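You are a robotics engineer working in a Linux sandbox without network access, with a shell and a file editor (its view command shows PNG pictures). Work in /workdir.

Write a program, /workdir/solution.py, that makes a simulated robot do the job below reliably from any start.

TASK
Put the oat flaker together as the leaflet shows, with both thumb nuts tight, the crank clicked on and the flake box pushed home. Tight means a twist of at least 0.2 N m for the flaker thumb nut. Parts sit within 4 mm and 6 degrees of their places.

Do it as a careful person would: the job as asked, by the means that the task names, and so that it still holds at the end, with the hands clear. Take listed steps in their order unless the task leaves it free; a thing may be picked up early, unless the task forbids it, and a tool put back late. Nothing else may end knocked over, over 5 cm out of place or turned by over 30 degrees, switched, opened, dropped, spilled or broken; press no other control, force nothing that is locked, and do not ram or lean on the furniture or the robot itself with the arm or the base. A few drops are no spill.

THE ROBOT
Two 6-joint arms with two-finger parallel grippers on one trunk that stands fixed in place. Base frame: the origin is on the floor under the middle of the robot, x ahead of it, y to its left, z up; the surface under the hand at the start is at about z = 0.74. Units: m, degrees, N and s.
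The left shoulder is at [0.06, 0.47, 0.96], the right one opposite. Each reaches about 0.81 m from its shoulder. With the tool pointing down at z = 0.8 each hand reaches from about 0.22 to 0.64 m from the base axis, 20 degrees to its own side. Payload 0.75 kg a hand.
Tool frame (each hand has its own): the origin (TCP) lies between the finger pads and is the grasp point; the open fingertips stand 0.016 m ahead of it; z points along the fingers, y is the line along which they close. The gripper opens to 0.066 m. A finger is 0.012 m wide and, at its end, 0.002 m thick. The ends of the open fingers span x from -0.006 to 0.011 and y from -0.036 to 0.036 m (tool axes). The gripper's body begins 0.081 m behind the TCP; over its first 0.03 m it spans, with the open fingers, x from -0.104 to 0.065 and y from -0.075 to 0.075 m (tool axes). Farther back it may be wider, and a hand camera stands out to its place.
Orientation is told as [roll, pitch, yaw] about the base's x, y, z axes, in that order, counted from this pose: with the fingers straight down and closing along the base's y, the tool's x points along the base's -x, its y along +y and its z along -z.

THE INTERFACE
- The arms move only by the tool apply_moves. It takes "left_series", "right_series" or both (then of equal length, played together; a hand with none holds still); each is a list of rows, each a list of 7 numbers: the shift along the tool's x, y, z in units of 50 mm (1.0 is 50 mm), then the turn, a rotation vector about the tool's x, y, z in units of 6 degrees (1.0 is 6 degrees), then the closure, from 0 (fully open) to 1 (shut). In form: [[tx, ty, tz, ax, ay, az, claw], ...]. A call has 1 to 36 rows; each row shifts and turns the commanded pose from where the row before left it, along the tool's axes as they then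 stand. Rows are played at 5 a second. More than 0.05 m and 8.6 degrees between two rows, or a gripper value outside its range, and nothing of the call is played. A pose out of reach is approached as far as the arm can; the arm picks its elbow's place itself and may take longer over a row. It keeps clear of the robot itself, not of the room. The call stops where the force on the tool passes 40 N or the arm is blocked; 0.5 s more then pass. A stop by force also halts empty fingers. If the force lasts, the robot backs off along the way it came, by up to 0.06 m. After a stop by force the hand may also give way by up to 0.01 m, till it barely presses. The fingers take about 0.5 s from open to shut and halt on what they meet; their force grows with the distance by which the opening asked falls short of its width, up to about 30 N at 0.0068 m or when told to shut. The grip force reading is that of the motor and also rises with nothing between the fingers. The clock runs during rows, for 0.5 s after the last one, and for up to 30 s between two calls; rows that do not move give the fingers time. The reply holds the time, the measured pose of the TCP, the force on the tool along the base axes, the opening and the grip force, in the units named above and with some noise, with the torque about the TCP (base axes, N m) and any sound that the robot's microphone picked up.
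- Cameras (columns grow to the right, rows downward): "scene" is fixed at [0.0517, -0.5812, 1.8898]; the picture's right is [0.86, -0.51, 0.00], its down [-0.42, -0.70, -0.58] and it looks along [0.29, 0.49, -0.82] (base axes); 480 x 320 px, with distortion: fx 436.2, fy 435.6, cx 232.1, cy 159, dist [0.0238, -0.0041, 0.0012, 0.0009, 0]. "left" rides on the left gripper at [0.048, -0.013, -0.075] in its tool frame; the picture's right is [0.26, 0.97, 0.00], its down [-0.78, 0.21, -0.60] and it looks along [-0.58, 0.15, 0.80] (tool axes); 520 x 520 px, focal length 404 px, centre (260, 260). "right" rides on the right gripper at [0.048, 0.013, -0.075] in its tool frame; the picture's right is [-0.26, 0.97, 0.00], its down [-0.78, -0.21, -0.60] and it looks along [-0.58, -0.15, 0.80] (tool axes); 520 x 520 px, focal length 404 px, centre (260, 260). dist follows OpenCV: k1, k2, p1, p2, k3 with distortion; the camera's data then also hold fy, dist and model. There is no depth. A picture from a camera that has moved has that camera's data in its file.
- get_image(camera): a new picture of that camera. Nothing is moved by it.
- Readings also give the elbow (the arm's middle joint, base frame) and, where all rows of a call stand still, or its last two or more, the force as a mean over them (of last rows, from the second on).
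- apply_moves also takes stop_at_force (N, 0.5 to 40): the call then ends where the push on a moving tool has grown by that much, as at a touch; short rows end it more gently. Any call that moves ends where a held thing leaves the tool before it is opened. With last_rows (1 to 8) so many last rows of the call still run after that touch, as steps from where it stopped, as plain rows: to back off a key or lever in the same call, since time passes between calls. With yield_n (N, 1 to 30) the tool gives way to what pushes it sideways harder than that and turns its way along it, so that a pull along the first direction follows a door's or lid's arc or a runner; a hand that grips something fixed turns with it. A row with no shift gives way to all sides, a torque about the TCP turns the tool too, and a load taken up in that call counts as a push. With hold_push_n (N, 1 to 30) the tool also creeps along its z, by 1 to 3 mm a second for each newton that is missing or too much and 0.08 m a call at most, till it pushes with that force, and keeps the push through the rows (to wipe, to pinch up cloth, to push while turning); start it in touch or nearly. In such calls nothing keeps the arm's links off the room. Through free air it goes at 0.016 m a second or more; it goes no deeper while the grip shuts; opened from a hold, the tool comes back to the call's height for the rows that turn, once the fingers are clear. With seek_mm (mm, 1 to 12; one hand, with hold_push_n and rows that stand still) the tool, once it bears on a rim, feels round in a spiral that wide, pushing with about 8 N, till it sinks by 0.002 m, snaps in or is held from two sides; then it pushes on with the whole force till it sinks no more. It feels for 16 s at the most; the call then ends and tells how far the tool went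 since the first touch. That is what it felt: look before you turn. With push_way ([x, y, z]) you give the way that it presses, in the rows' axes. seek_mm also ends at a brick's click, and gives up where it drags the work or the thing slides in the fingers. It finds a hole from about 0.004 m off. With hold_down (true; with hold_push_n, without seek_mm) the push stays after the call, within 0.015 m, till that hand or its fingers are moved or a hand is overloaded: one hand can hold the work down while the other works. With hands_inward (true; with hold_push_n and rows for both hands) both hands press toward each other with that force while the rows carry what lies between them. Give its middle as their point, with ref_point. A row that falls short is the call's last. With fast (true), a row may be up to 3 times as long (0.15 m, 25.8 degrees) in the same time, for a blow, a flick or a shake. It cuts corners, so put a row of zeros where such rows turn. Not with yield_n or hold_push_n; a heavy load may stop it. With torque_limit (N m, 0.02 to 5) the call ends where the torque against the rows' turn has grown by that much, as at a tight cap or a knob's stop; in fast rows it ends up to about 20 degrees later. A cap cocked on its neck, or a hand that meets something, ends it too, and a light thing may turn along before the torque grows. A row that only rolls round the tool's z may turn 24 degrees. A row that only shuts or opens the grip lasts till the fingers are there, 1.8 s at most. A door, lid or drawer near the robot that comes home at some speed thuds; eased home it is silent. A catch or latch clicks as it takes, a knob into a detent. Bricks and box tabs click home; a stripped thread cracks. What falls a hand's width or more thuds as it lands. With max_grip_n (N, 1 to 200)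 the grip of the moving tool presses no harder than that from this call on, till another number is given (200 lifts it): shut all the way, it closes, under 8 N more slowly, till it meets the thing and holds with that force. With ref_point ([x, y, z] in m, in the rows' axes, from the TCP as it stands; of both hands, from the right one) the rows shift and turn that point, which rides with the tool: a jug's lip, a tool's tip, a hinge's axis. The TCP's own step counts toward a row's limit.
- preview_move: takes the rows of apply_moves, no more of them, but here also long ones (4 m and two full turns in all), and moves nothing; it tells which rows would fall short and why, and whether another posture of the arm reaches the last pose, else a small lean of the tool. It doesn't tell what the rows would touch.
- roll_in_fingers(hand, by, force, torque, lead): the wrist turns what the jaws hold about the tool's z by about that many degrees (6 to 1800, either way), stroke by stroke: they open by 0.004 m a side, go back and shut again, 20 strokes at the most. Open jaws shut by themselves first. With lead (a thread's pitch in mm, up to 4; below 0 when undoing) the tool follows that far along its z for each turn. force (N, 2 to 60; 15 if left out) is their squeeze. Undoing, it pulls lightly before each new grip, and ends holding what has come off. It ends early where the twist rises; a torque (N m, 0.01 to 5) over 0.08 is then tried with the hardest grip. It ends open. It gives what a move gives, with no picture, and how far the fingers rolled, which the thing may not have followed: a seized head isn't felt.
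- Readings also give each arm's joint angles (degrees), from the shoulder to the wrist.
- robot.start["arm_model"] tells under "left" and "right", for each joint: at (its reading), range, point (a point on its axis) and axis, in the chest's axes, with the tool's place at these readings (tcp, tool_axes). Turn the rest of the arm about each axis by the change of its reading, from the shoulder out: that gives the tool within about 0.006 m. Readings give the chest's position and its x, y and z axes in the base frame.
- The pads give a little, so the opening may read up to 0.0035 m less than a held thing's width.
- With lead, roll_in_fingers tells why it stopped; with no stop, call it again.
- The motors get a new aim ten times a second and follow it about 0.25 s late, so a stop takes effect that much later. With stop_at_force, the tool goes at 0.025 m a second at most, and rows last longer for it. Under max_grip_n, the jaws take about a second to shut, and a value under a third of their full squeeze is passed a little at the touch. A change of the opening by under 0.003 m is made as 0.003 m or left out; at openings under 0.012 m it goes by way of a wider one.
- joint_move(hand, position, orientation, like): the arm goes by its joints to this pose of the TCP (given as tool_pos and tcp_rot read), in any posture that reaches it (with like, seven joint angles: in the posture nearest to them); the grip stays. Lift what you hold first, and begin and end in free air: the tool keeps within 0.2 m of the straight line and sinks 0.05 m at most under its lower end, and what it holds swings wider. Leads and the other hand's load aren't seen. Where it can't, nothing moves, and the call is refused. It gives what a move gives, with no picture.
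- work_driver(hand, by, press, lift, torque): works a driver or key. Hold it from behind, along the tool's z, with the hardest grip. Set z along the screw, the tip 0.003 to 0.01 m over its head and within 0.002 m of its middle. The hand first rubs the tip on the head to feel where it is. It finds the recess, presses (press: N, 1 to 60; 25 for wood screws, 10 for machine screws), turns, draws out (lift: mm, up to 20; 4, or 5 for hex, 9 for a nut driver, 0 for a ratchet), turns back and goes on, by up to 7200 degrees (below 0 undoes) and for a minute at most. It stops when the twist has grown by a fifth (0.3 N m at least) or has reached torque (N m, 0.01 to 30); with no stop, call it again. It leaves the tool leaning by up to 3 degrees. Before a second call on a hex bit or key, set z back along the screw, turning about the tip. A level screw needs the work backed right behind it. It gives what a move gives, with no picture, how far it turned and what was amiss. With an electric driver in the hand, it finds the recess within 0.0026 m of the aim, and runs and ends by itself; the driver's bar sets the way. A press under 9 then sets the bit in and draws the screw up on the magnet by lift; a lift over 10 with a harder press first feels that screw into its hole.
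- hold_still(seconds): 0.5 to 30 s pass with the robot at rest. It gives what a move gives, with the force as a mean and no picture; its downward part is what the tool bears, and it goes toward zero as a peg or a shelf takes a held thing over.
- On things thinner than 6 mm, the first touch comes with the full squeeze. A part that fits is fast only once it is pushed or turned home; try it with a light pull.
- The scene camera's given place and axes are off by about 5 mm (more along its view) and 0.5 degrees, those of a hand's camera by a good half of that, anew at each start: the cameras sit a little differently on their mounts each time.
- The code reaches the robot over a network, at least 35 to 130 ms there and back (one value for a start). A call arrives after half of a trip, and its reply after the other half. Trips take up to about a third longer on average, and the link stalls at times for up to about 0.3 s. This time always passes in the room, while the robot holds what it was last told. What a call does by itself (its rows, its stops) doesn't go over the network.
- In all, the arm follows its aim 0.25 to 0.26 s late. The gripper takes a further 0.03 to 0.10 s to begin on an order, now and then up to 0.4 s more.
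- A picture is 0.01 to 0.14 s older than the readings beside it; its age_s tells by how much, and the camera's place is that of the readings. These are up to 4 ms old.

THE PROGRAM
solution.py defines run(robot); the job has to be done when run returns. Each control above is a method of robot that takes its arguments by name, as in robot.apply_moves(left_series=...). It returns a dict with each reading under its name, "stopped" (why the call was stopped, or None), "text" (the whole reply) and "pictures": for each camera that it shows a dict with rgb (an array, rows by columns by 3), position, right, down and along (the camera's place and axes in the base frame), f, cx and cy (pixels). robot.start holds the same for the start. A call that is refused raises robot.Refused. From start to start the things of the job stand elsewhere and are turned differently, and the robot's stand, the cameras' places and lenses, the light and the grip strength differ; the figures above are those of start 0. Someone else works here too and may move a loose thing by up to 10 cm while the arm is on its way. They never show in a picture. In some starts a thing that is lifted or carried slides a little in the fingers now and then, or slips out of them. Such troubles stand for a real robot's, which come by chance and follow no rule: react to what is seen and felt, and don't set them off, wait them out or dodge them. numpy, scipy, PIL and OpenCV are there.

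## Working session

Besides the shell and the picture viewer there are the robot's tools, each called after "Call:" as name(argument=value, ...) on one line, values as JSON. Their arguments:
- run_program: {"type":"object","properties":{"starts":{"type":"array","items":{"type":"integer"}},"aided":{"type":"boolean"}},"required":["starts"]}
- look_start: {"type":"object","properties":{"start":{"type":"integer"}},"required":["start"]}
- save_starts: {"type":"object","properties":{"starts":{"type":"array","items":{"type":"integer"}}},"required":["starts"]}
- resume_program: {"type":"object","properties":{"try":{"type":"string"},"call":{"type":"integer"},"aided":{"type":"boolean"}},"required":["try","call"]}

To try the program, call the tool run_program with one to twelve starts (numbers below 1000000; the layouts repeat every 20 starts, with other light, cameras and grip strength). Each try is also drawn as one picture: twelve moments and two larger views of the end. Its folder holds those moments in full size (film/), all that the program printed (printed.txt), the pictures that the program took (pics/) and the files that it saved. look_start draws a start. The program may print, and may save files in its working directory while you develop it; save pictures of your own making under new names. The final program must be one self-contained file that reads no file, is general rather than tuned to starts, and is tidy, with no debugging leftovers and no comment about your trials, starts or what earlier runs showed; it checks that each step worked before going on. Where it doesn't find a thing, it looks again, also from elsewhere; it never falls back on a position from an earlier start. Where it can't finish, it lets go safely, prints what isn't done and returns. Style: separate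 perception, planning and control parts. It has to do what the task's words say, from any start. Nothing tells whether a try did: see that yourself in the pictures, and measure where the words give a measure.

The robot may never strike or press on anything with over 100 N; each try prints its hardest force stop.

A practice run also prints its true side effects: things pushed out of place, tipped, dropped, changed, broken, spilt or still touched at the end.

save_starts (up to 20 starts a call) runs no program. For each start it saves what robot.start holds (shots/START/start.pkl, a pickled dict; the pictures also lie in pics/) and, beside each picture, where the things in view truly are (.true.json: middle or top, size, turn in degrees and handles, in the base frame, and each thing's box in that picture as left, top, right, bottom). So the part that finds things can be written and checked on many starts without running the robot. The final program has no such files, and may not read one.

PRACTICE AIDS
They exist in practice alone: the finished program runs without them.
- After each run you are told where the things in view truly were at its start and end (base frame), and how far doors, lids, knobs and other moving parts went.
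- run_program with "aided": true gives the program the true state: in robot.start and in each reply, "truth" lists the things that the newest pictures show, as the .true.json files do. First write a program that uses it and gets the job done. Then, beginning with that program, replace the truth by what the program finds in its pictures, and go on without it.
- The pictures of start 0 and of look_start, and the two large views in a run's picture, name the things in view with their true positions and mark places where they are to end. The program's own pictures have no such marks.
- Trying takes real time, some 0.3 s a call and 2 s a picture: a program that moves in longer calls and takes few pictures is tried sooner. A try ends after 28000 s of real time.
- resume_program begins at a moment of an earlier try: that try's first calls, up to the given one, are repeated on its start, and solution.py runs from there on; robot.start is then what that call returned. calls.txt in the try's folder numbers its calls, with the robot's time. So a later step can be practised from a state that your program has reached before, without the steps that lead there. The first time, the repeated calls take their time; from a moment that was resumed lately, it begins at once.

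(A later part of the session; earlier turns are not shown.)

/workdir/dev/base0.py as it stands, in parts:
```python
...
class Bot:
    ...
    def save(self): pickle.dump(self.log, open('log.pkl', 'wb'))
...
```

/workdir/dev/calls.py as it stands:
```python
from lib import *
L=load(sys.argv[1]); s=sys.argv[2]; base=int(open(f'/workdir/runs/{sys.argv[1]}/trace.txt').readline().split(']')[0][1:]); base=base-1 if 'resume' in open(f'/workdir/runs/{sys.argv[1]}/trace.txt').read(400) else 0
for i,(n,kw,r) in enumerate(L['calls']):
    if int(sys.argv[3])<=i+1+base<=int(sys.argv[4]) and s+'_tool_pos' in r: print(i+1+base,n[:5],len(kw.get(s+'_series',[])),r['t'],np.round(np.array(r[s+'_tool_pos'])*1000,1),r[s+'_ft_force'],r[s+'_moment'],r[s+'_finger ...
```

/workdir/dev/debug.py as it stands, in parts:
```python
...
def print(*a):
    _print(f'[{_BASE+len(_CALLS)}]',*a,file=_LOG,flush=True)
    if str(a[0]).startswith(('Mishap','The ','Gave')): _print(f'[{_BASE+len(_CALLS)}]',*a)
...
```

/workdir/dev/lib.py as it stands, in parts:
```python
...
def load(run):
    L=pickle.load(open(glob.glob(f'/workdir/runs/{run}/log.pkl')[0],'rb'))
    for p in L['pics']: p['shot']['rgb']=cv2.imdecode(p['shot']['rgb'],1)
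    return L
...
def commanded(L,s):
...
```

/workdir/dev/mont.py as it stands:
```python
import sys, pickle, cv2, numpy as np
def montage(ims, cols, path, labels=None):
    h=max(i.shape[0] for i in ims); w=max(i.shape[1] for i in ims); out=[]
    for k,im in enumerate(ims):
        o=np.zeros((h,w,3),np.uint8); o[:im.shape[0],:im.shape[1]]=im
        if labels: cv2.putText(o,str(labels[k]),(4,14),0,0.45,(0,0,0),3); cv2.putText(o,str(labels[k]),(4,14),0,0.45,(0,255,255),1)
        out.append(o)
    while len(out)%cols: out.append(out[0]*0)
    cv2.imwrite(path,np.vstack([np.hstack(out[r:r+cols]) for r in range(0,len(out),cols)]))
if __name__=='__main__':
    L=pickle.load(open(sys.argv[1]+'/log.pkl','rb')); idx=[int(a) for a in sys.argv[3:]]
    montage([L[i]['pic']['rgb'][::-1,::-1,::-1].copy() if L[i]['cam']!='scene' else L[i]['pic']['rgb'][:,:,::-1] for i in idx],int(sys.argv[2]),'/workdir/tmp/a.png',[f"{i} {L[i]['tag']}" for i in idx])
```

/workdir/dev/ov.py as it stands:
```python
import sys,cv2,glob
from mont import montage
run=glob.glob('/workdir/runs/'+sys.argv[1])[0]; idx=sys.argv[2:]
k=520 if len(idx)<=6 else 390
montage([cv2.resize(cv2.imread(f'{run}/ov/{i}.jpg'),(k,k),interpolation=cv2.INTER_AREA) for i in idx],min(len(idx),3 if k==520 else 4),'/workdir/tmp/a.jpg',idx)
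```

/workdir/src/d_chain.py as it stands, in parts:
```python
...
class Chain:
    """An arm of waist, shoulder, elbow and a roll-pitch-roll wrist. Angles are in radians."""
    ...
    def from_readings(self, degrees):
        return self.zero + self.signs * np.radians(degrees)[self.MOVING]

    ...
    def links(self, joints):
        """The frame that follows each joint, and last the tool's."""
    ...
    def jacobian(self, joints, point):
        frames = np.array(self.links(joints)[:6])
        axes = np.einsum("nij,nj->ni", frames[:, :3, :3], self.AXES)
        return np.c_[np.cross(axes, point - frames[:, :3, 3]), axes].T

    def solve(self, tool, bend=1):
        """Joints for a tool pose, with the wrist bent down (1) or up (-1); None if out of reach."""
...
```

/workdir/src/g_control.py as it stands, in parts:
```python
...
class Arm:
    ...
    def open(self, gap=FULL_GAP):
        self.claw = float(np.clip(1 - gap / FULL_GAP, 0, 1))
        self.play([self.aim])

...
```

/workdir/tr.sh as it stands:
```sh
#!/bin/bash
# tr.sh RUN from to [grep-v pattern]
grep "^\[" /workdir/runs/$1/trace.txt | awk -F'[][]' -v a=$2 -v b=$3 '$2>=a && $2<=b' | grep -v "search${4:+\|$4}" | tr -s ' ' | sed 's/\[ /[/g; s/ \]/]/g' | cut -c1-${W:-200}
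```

View /workdir/tmp/a.jpg

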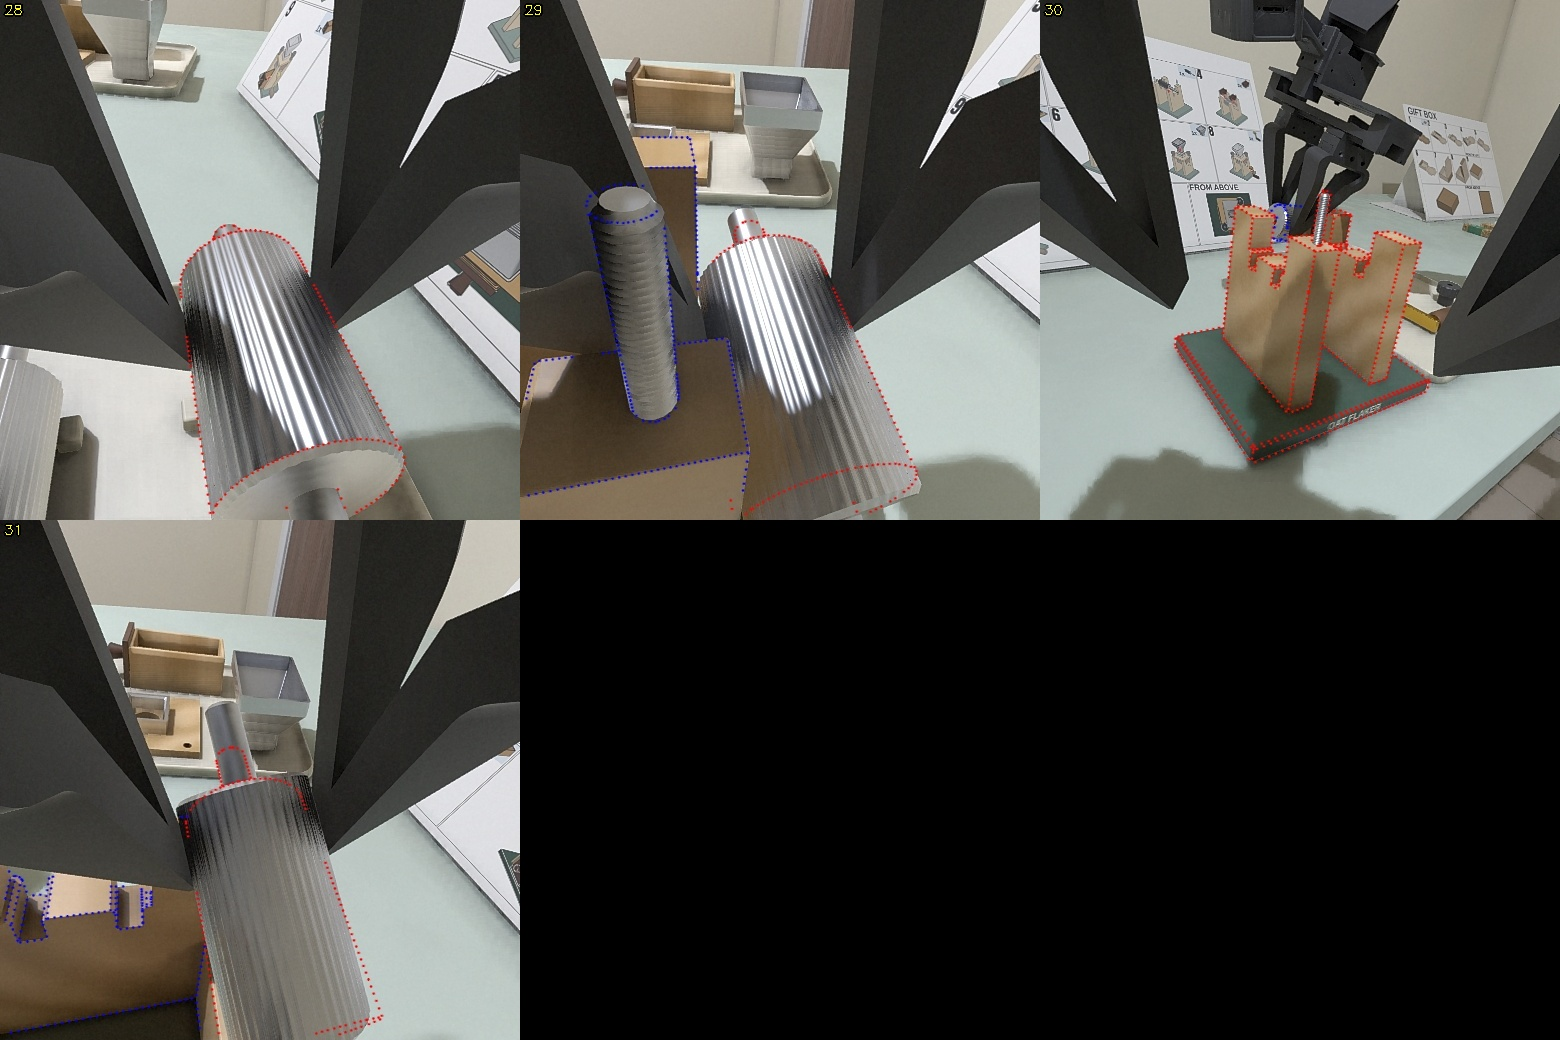

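```bash
cd /workdir/dev && cat > t9.py <<'E'
from lib import *
rows=[]
for run in sorted(glob.glob('/workdir/runs/0[23]*_start*')):
    if not os.path.exists(run+'/log.pkl') or 'resume' in open(run+'/trace.txt').read(400): continue
    L=pickle.load(open(run+'/log.pkl','rb'))
    for s in ('right','left'):
        ch=Chain(L['start']['arm_model'][s],L['start']['chest position'])
        out=[]
        for i,C,r in commanded(L,s):
            q=ch.from_readings(r[s+'_joint angles']); a=ch.solve(C,np.sign(q[4]))
            if a is None or 'out of reach' in r['text']: continue
            lk=ch.links(q); R=[np.linalg.norm((l[:3,3]-ch.shoulder)[:2]) for l in (lk[2],lk[4],lk[6])]
            if r['stopped']: continue
            out.append((np.degrees(q[1]-a[1]),i,*R,r[s+'_finger_gap']*1000,r[s+'_ft_force'][2]))
        o=np.array(out); 
        o=o[o[:,1]<330]
        txt=''
        for lo,hi in ((0,.4),(.4,.48),(.48,.52),(.52,.55),(.55,.58),(.58,.7)):
            m=(o[:,3]>lo)&(o[:,3]<=hi); txt+=f' {o[m,0].max():4.1f}' if m.any() else '   - '
        w=o[o[:,0].argmax()]
        print(run[-11:],s[0],txt,'| worst',np.round(w,2))
E
python t9.py | tr -s ' ' | cut -c1-130
```

```text
021_start10 r 1.8 1.8 2.4 2.6 3.5 - | worst [ 3.45 107. 0.27 0.57 0.65 29.4 -4.6 ]
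021_start10 l 1.3 2.1 3.5 1.9 2.2 - | worst [ 3.49 45. 0.27 0.49 0.6 17.9 -10.9 ]
021_start15 r 1.6 2.0 2.2 2.7 2.9 - | worst [ 2.93 121. 0.27 0.56 0.6 29.4 -5.7 ]
021_start15 l 1.7 2.7 1.9 0.4 2.5 - | worst [ 2.67 39. 0.25 0.43 0.53 17.9 -10.2 ]
/021_start3 r 1.5 1.7 2.4 2.9 2.4 - | worst [ 2.86 97. 0.27 0.55 0.54 29.2 -5.7 ]
/021_start3 l 1.5 3.3 3.6 3.3 2.5 0.3 | worst [ 3.61 49. 0.27 0.48 0.57 18.1 -12.1 ]
/021_start9 r 1.6 2.0 3.2 3.1 3.8 - | worst [ 3.77 97. 0.26 0.56 0.61 29.4 -3. ]
/021_start9 l 1.3 3.7 4.0 3.8 2.4 1.8 | worst [ 3.97 52. 0.27 0.49 0.57 19.9 -11.4 ]
/025_start0 r 1.5 1.6 2.1 2.5 0.3 - | worst [ 2.51 73. 0.23 0.53 0.54 66. 0.3 ]
/025_start0 l 1.3 1.8 2.1 5.1 0.3 - | worst [ 5.09 54. 0.29 0.53 0.61 18.5 -11. ]
/025_start1 r 1.8 2.6 2.3 2.8 2.5 - | worst [ 2.82 88. 0.25 0.52 0.53 29.3 -6.2 ]
/025_start1 l 1.7 3.2 3.1 2.6 2.6 - | worst [ 3.17 48. 0.26 0.47 0.55 17.9 -9.3 ]
/025_start4 r 1.7 1.1 2.7 2.9 3.0 2.8 | worst [ 3.01 107. 0.25 0.55 0.61 29.2 -2.6 ]
/025_start4 l 1.7 2.2 2.5 4.4 3.2 - | worst [ 4.39 49. 0.28 0.53 0.61 18. -10.5 ]
/025_start5 r 1.4 1.8 2.5 2.5 2.7 - | worst [ 2.66 103. 0.26 0.56 0.61 29.3 -3.4 ]
/025_start5 l 1.5 2.0 3.0 2.8 3.0 - | worst [ 2.98 264. 0.26 0.56 0.6 39.4 0.2 ]
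/025_start6 r 1.6 1.8 2.2 2.7 2.9 - | worst [ 2.88 92. 0.27 0.56 0.55 29.4 -6. ]
/025_start6 l 1.4 2.2 3.2 2.4 2.2 - | worst [ 3.18 42. 0.27 0.48 0.57 17.9 -12.2 ]
/025_start7 r 1.6 2.0 2.9 2.6 1.4 - | worst [ 2.94 149. 0.24 0.52 0.59 29.2 -5.7 ]
/025_start7 l 1.6 2.9 2.8 2.5 2.6 - | worst [ 2.94 39. 0.25 0.43 0.53 17.9 -10.5 ]
030_start20 r 1.7 2.1 2.9 3.0 2.9 - | worst [ 2.99 150. 0.25 0.53 0.53 29.2 -5.6 ]
030_start20 l 1.7 2.0 2.3 5.4 3.0 - | worst [ 5.37 56. 0.28 0.53 0.6 18. -10.3 ]
030_start21 r 1.6 2.5 2.2 2.7 2.3 - | worst [ 2.66 65. 0.23 0.53 0.54 66. 0.4 ]
030_start21 l 2.0 3.3 3.6 2.6 2.7 - | worst [ 3.57 42. 0.27 0.49 0.57 17.8 -11. ]
030_start22 r 1.5 1.7 2.7 2.5 2.9 - | worst [ 2.93 111. 0.27 0.57 0.61 29.4 -2.3 ]
030_start22 l 1.4 2.1 2.6 2.3 2.5 - | worst [ 2.62 41. 0.27 0.5 0.6 17.8 -10.6 ]
030_start23 r 1.7 1.9 2.8 2.7 0.9 - | worst [ 2.79 143. 0.24 0.51 0.6 29.3 -5.6 ]
030_start23 l 1.3 5.4 5.2 3.3 2.5 - | worst [ 5.38 49. 0.26 0.47 0.56 19. -9.8 ]
030_start24 r 2.0 2.6 3.0 2.3 2.4 3.1 | worst [ 3.06 95. 0.29 0.58 0.63 29.3 -5. ]
030_start24 l 1.1 1.8 2.3 4.4 2.5 - | worst [ 4.4 52. 0.28 0.53 0.59 18.3 -9.6 ]
030_start26 r 1.6 1.5 2.3 2.7 2.0 - | worst [ 2.7 92. 0.27 0.55 0.54 29.2 -5. ]
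030_start26 l 1.6 2.1 3.2 2.4 2.6 - | worst [ 3.25 40. 0.27 0.48 0.57 18. -11.1 ]
030_start27 r 1.5 1.8 2.8 2.9 2.6 - | worst [ 2.88 95. 0.26 0.53 0.55 29.3 -5.8 ]
030_start27 l 1.5 2.9 2.3 2.3 1.7 - | worst [ 2.95 40. 0.25 0.43 0.53 18. -11.1 ]
030_start28 r 1.7 2.2 2.6 2.2 3.0 - | worst [ 3.03 98. 0.28 0.57 0.56 29.3 -5.3 ]
030_start28 l 1.7 5.0 5.1 2.9 2.2 - | worst [ 5.06 46. 0.27 0.48 0.58 18.1 -7.4 ]
030_start31 r 1.4 2.2 2.6 2.5 3.1 2.6 | worst [ 3.09 118. 0.27 0.56 0.6 29.2 -5.2 ]
030_start31 l 1.5 3.2 4.3 4.1 3.2 0.9 | worst [ 4.3 50. 0.28 0.51 0.6 18.4 -11.6 ]
030_start32 r 1.7 1.8 2.2 2.7 2.9 - | worst [ 2.87 92. 0.28 0.57 0.58 29.5 -5.3 ]
030_start32 l 1.9 2.1 2.9 2.7 2.2 - | worst [ 2.86 41. 0.28 0.5 0.61 18. -9.5 ]
030_start33 r 1.9 2.5 2.6 3.1 3.2 - | worst [ 3.16 107. 0.27 0.57 0.62 29.4 -3. ]
030_start33 l 1.8 3.2 3.5 3.0 2.4 - | worst [ 3.54 47. 0.27 0.49 0.58 18.2 -11.5 ]
030_start34 r 1.9 2.4 2.4 2.5 3.8 - | worst [ 3.76 96. 0.27 0.57 0.61 29.4 -3.5 ]
030_start34 l 1.9 3.4 3.5 3.2 2.6 - | worst [ 3.53 45. 0.27 0.5 0.59 17.8 -10.5 ]
```

```bash
cd /workdir/dev && cat > t9.py <<'E'
from lib import *
import matplotlib
E
python -c "import matplotlib" 2>&1 | tail -1; cat > t9.py <<'E'
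from lib import *
rows=[]
for k,run in enumerate(sorted(glob.glob('/workdir/runs/0[23]*_start*'))):
    if not os.path.exists(run+'/log.pkl') or 'resume' in open(run+'/trace.txt').read(400): continue
    L=pickle.load(open(run+'/log.pkl','rb'))
    for s in ('right','left'):
        ch=Chain(L['start']['arm_model'][s],L['start']['chest position'])
        for i,C,r in commanded(L,s):
            q=ch.from_readings(r[s+'_joint angles']); a=ch.solve(C,np.sign(q[4]))
            if a is None or 'out of reach' in r['text'] or r['stopped'] or i>330: continue
            lk=ch.links(q); R=[np.linalg.norm((l[:3,3]-ch.shoulder)[:2]) for l in (lk[2],lk[4],lk[6])]
            tau=np.r_[r[s+'_ft_force'],r[s+'_moment']]@ch.jacobian(q,lk[6][:3,3])
            rows.append((int(run.split('/')[-1][:3]),int(run.split('start')[1]),s=='right',i,np.degrees(q[1]-a[1]),tau[1],*R,r[s+'_finger_gap']*1000))
o=np.array(rows); np.save('/workdir/tmp/sh.npy',o)
im=np.full((700,1000,3),255,np.uint8)
for x in range(-2,8): cv2.line(im,(200+x*120,0),(200+x*120,700),(200,200,200)); cv2.putText(im,str(x),(200+x*120,690),0,.5,0)
for y in range(-4,12): cv2.line(im,(0,500-y*45),(1000,500-y*45),(200,200,200)); cv2.putText(im,str(y),(2,500-y*45),0,.5,0)
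for r in o:
    c=cv2.applyColorMap(np.uint8([[np.clip((r[7]-.35)/.25*255,0,255)]]),cv2.COLORMAP_JET)[0,0]
    cv2.circle(im,(int(200+r[4]*120),int(500-r[5]*45)),2,tuple(map(int,c)),-1)
cv2.imwrite('/workdir/tmp/a.jpg',im)
E
python t9.py
```

```text
ModuleNotFoundError: No module named 'matplotlib'
```

View /workdir/tmp/a.jpg

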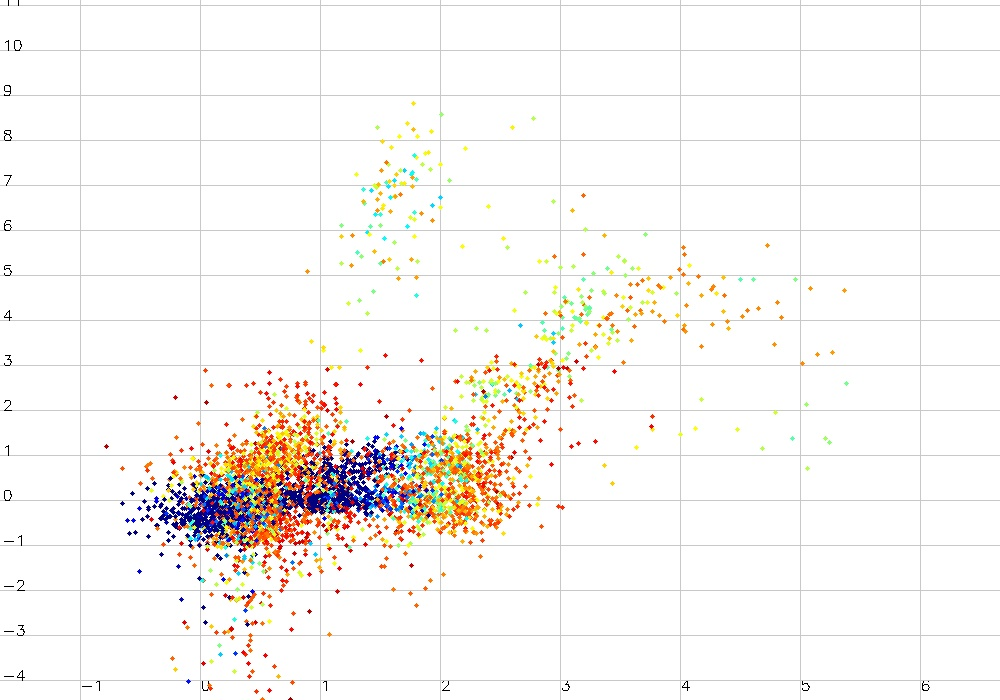

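```bash
cd /workdir; cat dev/t6.py; head -5 tmp/truth.txt | cut -c1-250; W=160 ./tr.sh 030_start24 205 330 "cam\|held\|track\|loose\|CHECK" | head -50; W=260 ./tr.sh 030_start24 1270 1284 "cam\|held\|track\|loose\|CHECK"
```

```text
from lib import *
import re,ast
class FakeRobot: pass
def arms(n):
    r=FakeRobot(); r.start=pickle.load(open(f'/workdir/shots/{n}/start.pkl','rb')); return Arm(r,'left'),Arm(r,'right')
T={}
for l in open('/workdir/tmp/truth.txt'):
    if not l.startswith(' '): cur=l.strip()
    else:
        m=re.match(r'\s*(\d+) (\[.*?\]) (\[.*?\]) (\S+)',l)
        if m: T.setdefault((cur,int(m[1])),[]).append((np.array(ast.literal_eval(m[2])),float(m[4])))
def parts(n):
    out=[]
    for name,kind,dy in (('short-axle roller',SHORT_ROLLER,0),('long-axle roller',LONG_ROLLER,0),('bearing block',BLOCK,90),('flaker cover',COVER,90),('flaker thumb nut',NUT,0),('hopper',HOPPER,90),('crank',CRANK,0),('flake box',BOX,90)):
        for p,yaw in T[name,n]:
            if kind.side=='right': yaw=T['flaker fittings tray',n][0][1]+90
            R=about(EZ,yaw+dy); out.append(Loose(kind,pose(R,p-R@kind.shape.middle),1))
    return out
if __name__=='__main__':
  for n,fr in ((15,(.43,.06,0)),(9,(.43,.0,-5)),(2,(.43,.02,4)),(10,(.435,0.03,8)))[:int(sys.argv[2])]:
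    A=dict(zip(('left','right'),arms(n))); P=parts(n); frame=flat_pose(fr[0],fr[1],.74,fr[2])
    for i in eval(sys.argv[1]):
        t=time.time(); st=LEAFLET[i]
        try: plan_transfer(A[st.kind.side],st,P[i].place,[(FRAME,frame)]+[(p.kind.shape,p.place) for p in P[i+1:]],frame,[(s.kind.shape,frame@s.seat) for s in LEAFLET[:i]])
        except Trouble as e: print(e)
        if time.time()-t>3: print('   ',round(time.time()-t,1),'s')
short-axle roller
   0 [0.58, -0.209, 0.759] [0.03, 0.03, 0.092] -150.0 90 [0.744, 0.774] {}
   1 [0.551, -0.261, 0.759] [0.03, 0.03, 0.092] -144.0 90 [0.744, 0.774] {}
   2 [0.593, -0.2, 0.759] [0.03, 0.03, 0.092] -138.0 90 [0.744, 0.774] {}
   3 [0.572, -0.281, 0.759] [0.03, 0.03, 0.092] -133.0 90 [0.744, 0.774] {}
[205] cheapest 39
[205] plan long roller bend 1 pick z [-0. 0. -1.] x-85 m9 put z [0.7 0.06 -0.71] x-85 m29 room [5.7, 2.9]
[215] at grip [6.46 2.59 20.11 0.88 -1.15 -0.31]
[216] Mishap: the long roller is not in the fingers.
[234] cheapest 40
[234] plan long roller bend 1 pick z [0.17 0.02 -0.98] x-84 m15 put z [0.7 0.06 -0.71] x-85 m29 room [5.7, 2.9]
[244] at grip [5.08 4.22 14.53 0.56 -1.05 0.18]
[246] Mishap: a part slipped out of the right hand.
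[267] cheapest 41
[267] plan long roller bend 1 pick z [0.17 0.02 -0.98] x-84 m13 put z [0.7 0.06 -0.71] x-85 m29 room [5.7, 2.9]
[277] at grip [6.14 1.41 14.79 0.74 -1.25 -0.09]
[278] Mishap: the long roller is not in the fingers.
[298] cheapest 105
[298] plan long roller bend 1 pick z [0.28 0.38 -0.88] x104 m22 put z [0.63 0.4 -0.66] x109 m15 room [6.2, 4.5]
[308] at grip [5.61 -0.06 7.09 0.88 -1.48 -0.57]
[320] gauged [0.1 -1.4 55.3 -0.3 1.1 -0.5] [-0.1 -0.4 -1.1]
[323] gauged [-3.9 -1.2 45.2 -0.2 0.7 -0.3] [0.2 0.9 -1.3]
[326] lined up [0. 0.4 48.6 0.1 -0.1 -0.5] [-1.2 -2.4 -1.4]
[327] advance [-1.5 -1.6 34.5 -0.2 0.6 -0.2] [0. 0.5 -2.2]
[328] advance [0.3 -0.3 22.7 0.1 0.4 -0.1] [-1. 0. -1.4]
[329] advance [-1.8 -1.7 10.2 -0.4 0.2 -0.2] [0.7 -1.3 -2.8]
[330] advance [0.7 -0.1 1.1 -0. 0.4 -0.1] [-1. -3.1 -1.5]
[1271] inspect crank None [0.5 -0.3 -0.8 -0.6 -3.9 -0.] [0. 0. 0. -0. -90. -0.]
[1276] cheapest 57
[1276] plan flake box bend -1 pick z [0.69 -0.14 -0.71] x169 m13 put z [0.69 0.15 -0.71] x-167 m10 room [11.9, 8.1]
[1279] >> apply_moves left hand out of reach, approached as far as the arm can: row 14 (row 14: the arm can't take that pose from this posture; short by 0.013 m and 1.0 degrees)
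[1282] REFUSED apply_moves row 14 steps farther than a row can; nothing moved
[1282] Mishap: row 14 steps farther than a row can; nothing moved.
```

```bash
cd /workdir/dev && python calls.py 030_start24 right 178 187; python calls.py 030_start24 right 127 142 | cut -c1-80; python - <<'E'
import cv2,numpy as np
a=[cv2.imread(f'/workdir/runs/030_start24/film/{n}.png') for n in ('02_121s','03_201s','04_317s')]
b=[cv2.imread(f'/workdir/runs/030_start24/ov/{n}.jpg') for n in (25,51,53)]
a=np.hstack([cv2.resize(x,(520,int(520*x.shape[0]/x.shape[1]))) for x in a]); cv2.imwrite('/workdir/tmp/a.jpg',np.vstack([a,np.hstack(b)]))
E
```

```text
178 apply 8 292.7 [ 530.  -163.1  836.4] [-1.0, -0.5, 0.5] [0.0, 0.07, 0.0] 0.0519 0.0
180 apply 7 295.1 [ 530.4 -162.   804.2] [-0.8, -0.5, 0.6] [-0.08, 0.08, 0.01] 0.0519 0.0
182 apply 8 297.6 [ 536.8 -159.2  788.5] [-5.5, -4.2, 23.6] [-0.23, -0.48, -0.16] 0.0504 0.0
183 apply 2 298.6 [ 537.  -159.1  788.6] [-12.0, -7.5, 23.3] [-0.17, -0.62, -0.11] 0.0505 0.0
184 apply 2 299.7 [ 537.2 -159.   788.6] [-11.7, -7.4, 24.1] [-0.22, -0.67, -0.2] 0.0507 0.0
185 apply 2 300.8 [ 537.3 -158.9  788.5] [-9.8, -6.1, 26.9] [-0.3, -0.58, -0.16] 0.0505 0.0
186 apply 1 301.8 [ 536.3 -158.5  782.9] [-4.7, -3.9, 23.6] [-0.23, 0.12, 0.0] 0.0249 28.2
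187 apply 0 302.7 [ 536.3 -158.5  782.9] [-5.0, -4.2, 23.9] [-0.19, 0.14, 0.04] 0.0249 27.8
128 apply 7 201.3 [365.  -61.3 989.6] [1.5, 3.1, -3.9] [0.11, 0.02, 0.06] 0.0295
129 apply 9 203.7 [ 525.9 -197.1  987. ] [8.0, 5.8, -0.8] [0.03, 0.09, -0.02] 0.
130 apply 11 206.6 [ 561.  -150.4  811.3] [3.4, 5.2, 8.1] [-0.12, -0.09, 0.06] 0
131 apply 16 208.7 [ 559.  -153.1  789.2] [-4.5, -3.2, 1.1] [0.02, -0.14, 0.08] 
132 apply 1 210.6 [ 559.8 -153.8  789.6] [2.6, 2.3, -0.4] [-0.04, 0.02, -0.02] 0
133 apply 9 213.0 [ 548.4 -142.4  845.5] [2.2, 2.3, -2.3] [0.04, -0.03, 0.02] 0.
134 apply 1 214.6 [ 548.5 -142.2  845.9] [-2.7, -1.9, 0.0] [-0.07, -0.02, -0.01]
135 apply 0 215.4 [ 548.5 -142.2  845.9] [-2.2, -1.6, 0.0] [-0.01, 0.0, -0.02] 0
136 apply 1 216.3 [ 548.6 -142.1  846. ] [-1.3, -1.8, -0.8] [-0.01, -0.03, 0.02]
137 apply 0 218.1 [ 548.6 -142.1  846. ] [-1.5, -0.6, -0.2] [-0.03, -0.02, 0.0] 
138 apply 0 221.9 [ 548.8 -141.8  846.2] [-0.9, -2.0, -0.3] [0.0, 0.0, 0.06] 0.0
139 apply 7 224.0 [ 525.4 -165.4  960.9] [5.0, 5.6, 1.1] [-0.01, 0.05, -0.01] 0.
140 joint 0 224.9 [ 522.9 -163.8  954.4] [7.1, 6.3, 0.5] [-0.09, 0.02, -0.02] 0.
141 apply 20 229.6 [ 322.2 -419.8 1000.9] [2.6, 0.0, 1.2] [-0.04, 0.06, 0.0] 0.0
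142 apply 17 233.6 [288.9 -29.8 988.9] [-2.1, -3.4, -1.1] [0.08, 0.01, 0.03] 0.0
```

View /workdir/tmp/a.jpg

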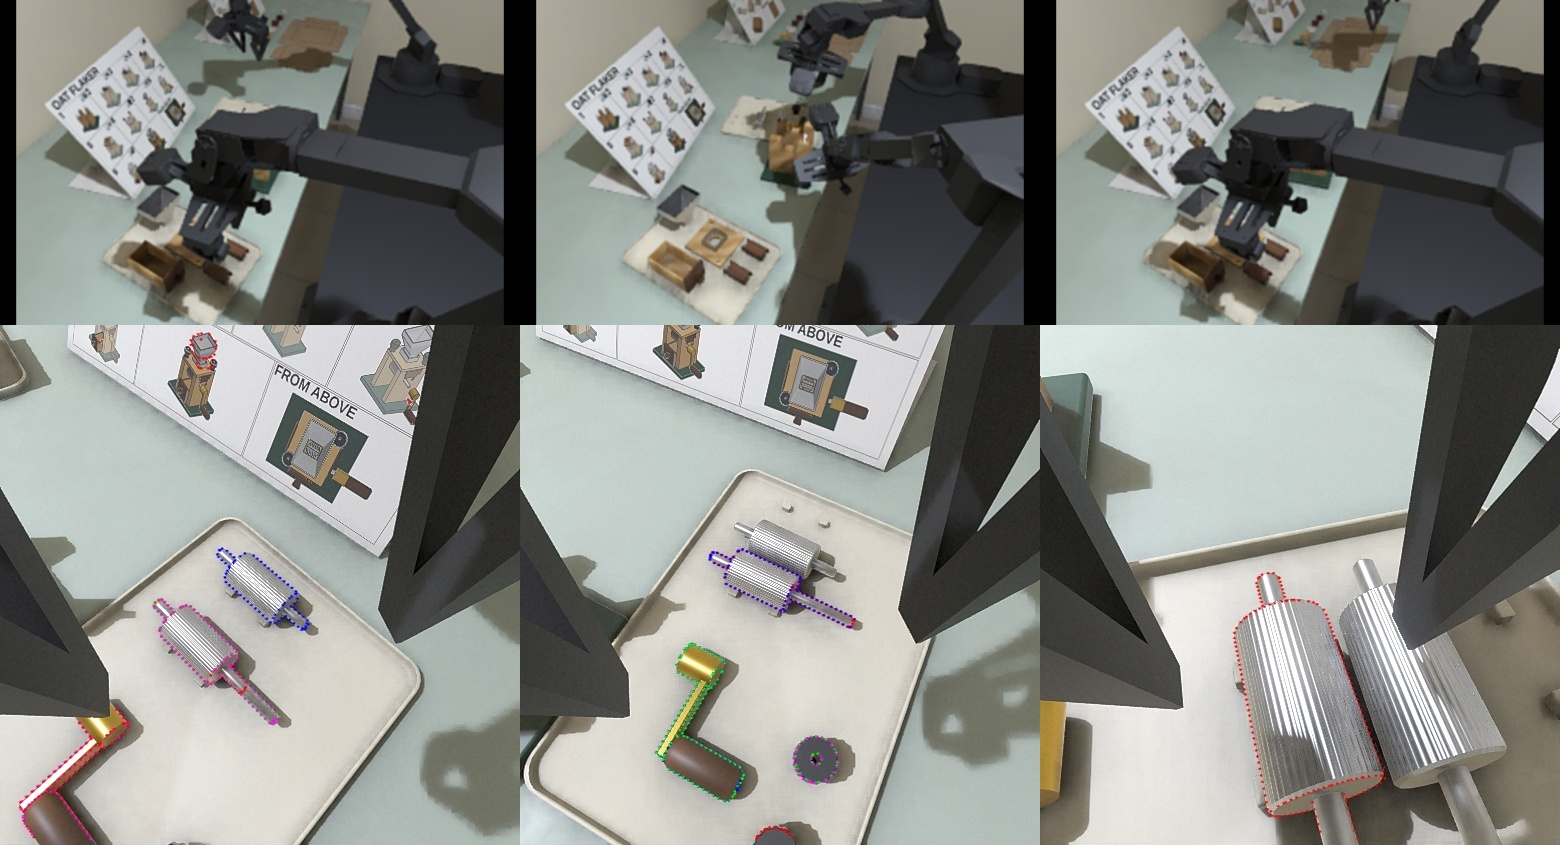

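```bash
cd /workdir/dev; python ov.py 030_start24 41 42 46 47 48 49; ls ../runs/030_start24 | grep -v ck_; tail -5 ../runs/030_start24/printed.txt
```

```text
calls.txt
film
film.png
log.pkl
ov
pics
printed.txt
solution.py
trace.txt
[955] Mishap: a thumb nut does not get tight.
[1135] Mishap: a thumb nut does not get tight.
[1282] Mishap: row 14 steps farther than a row can; nothing moved.
[1370] The oat flaker is put together.
real 3083s cpu 137s pics 270
```

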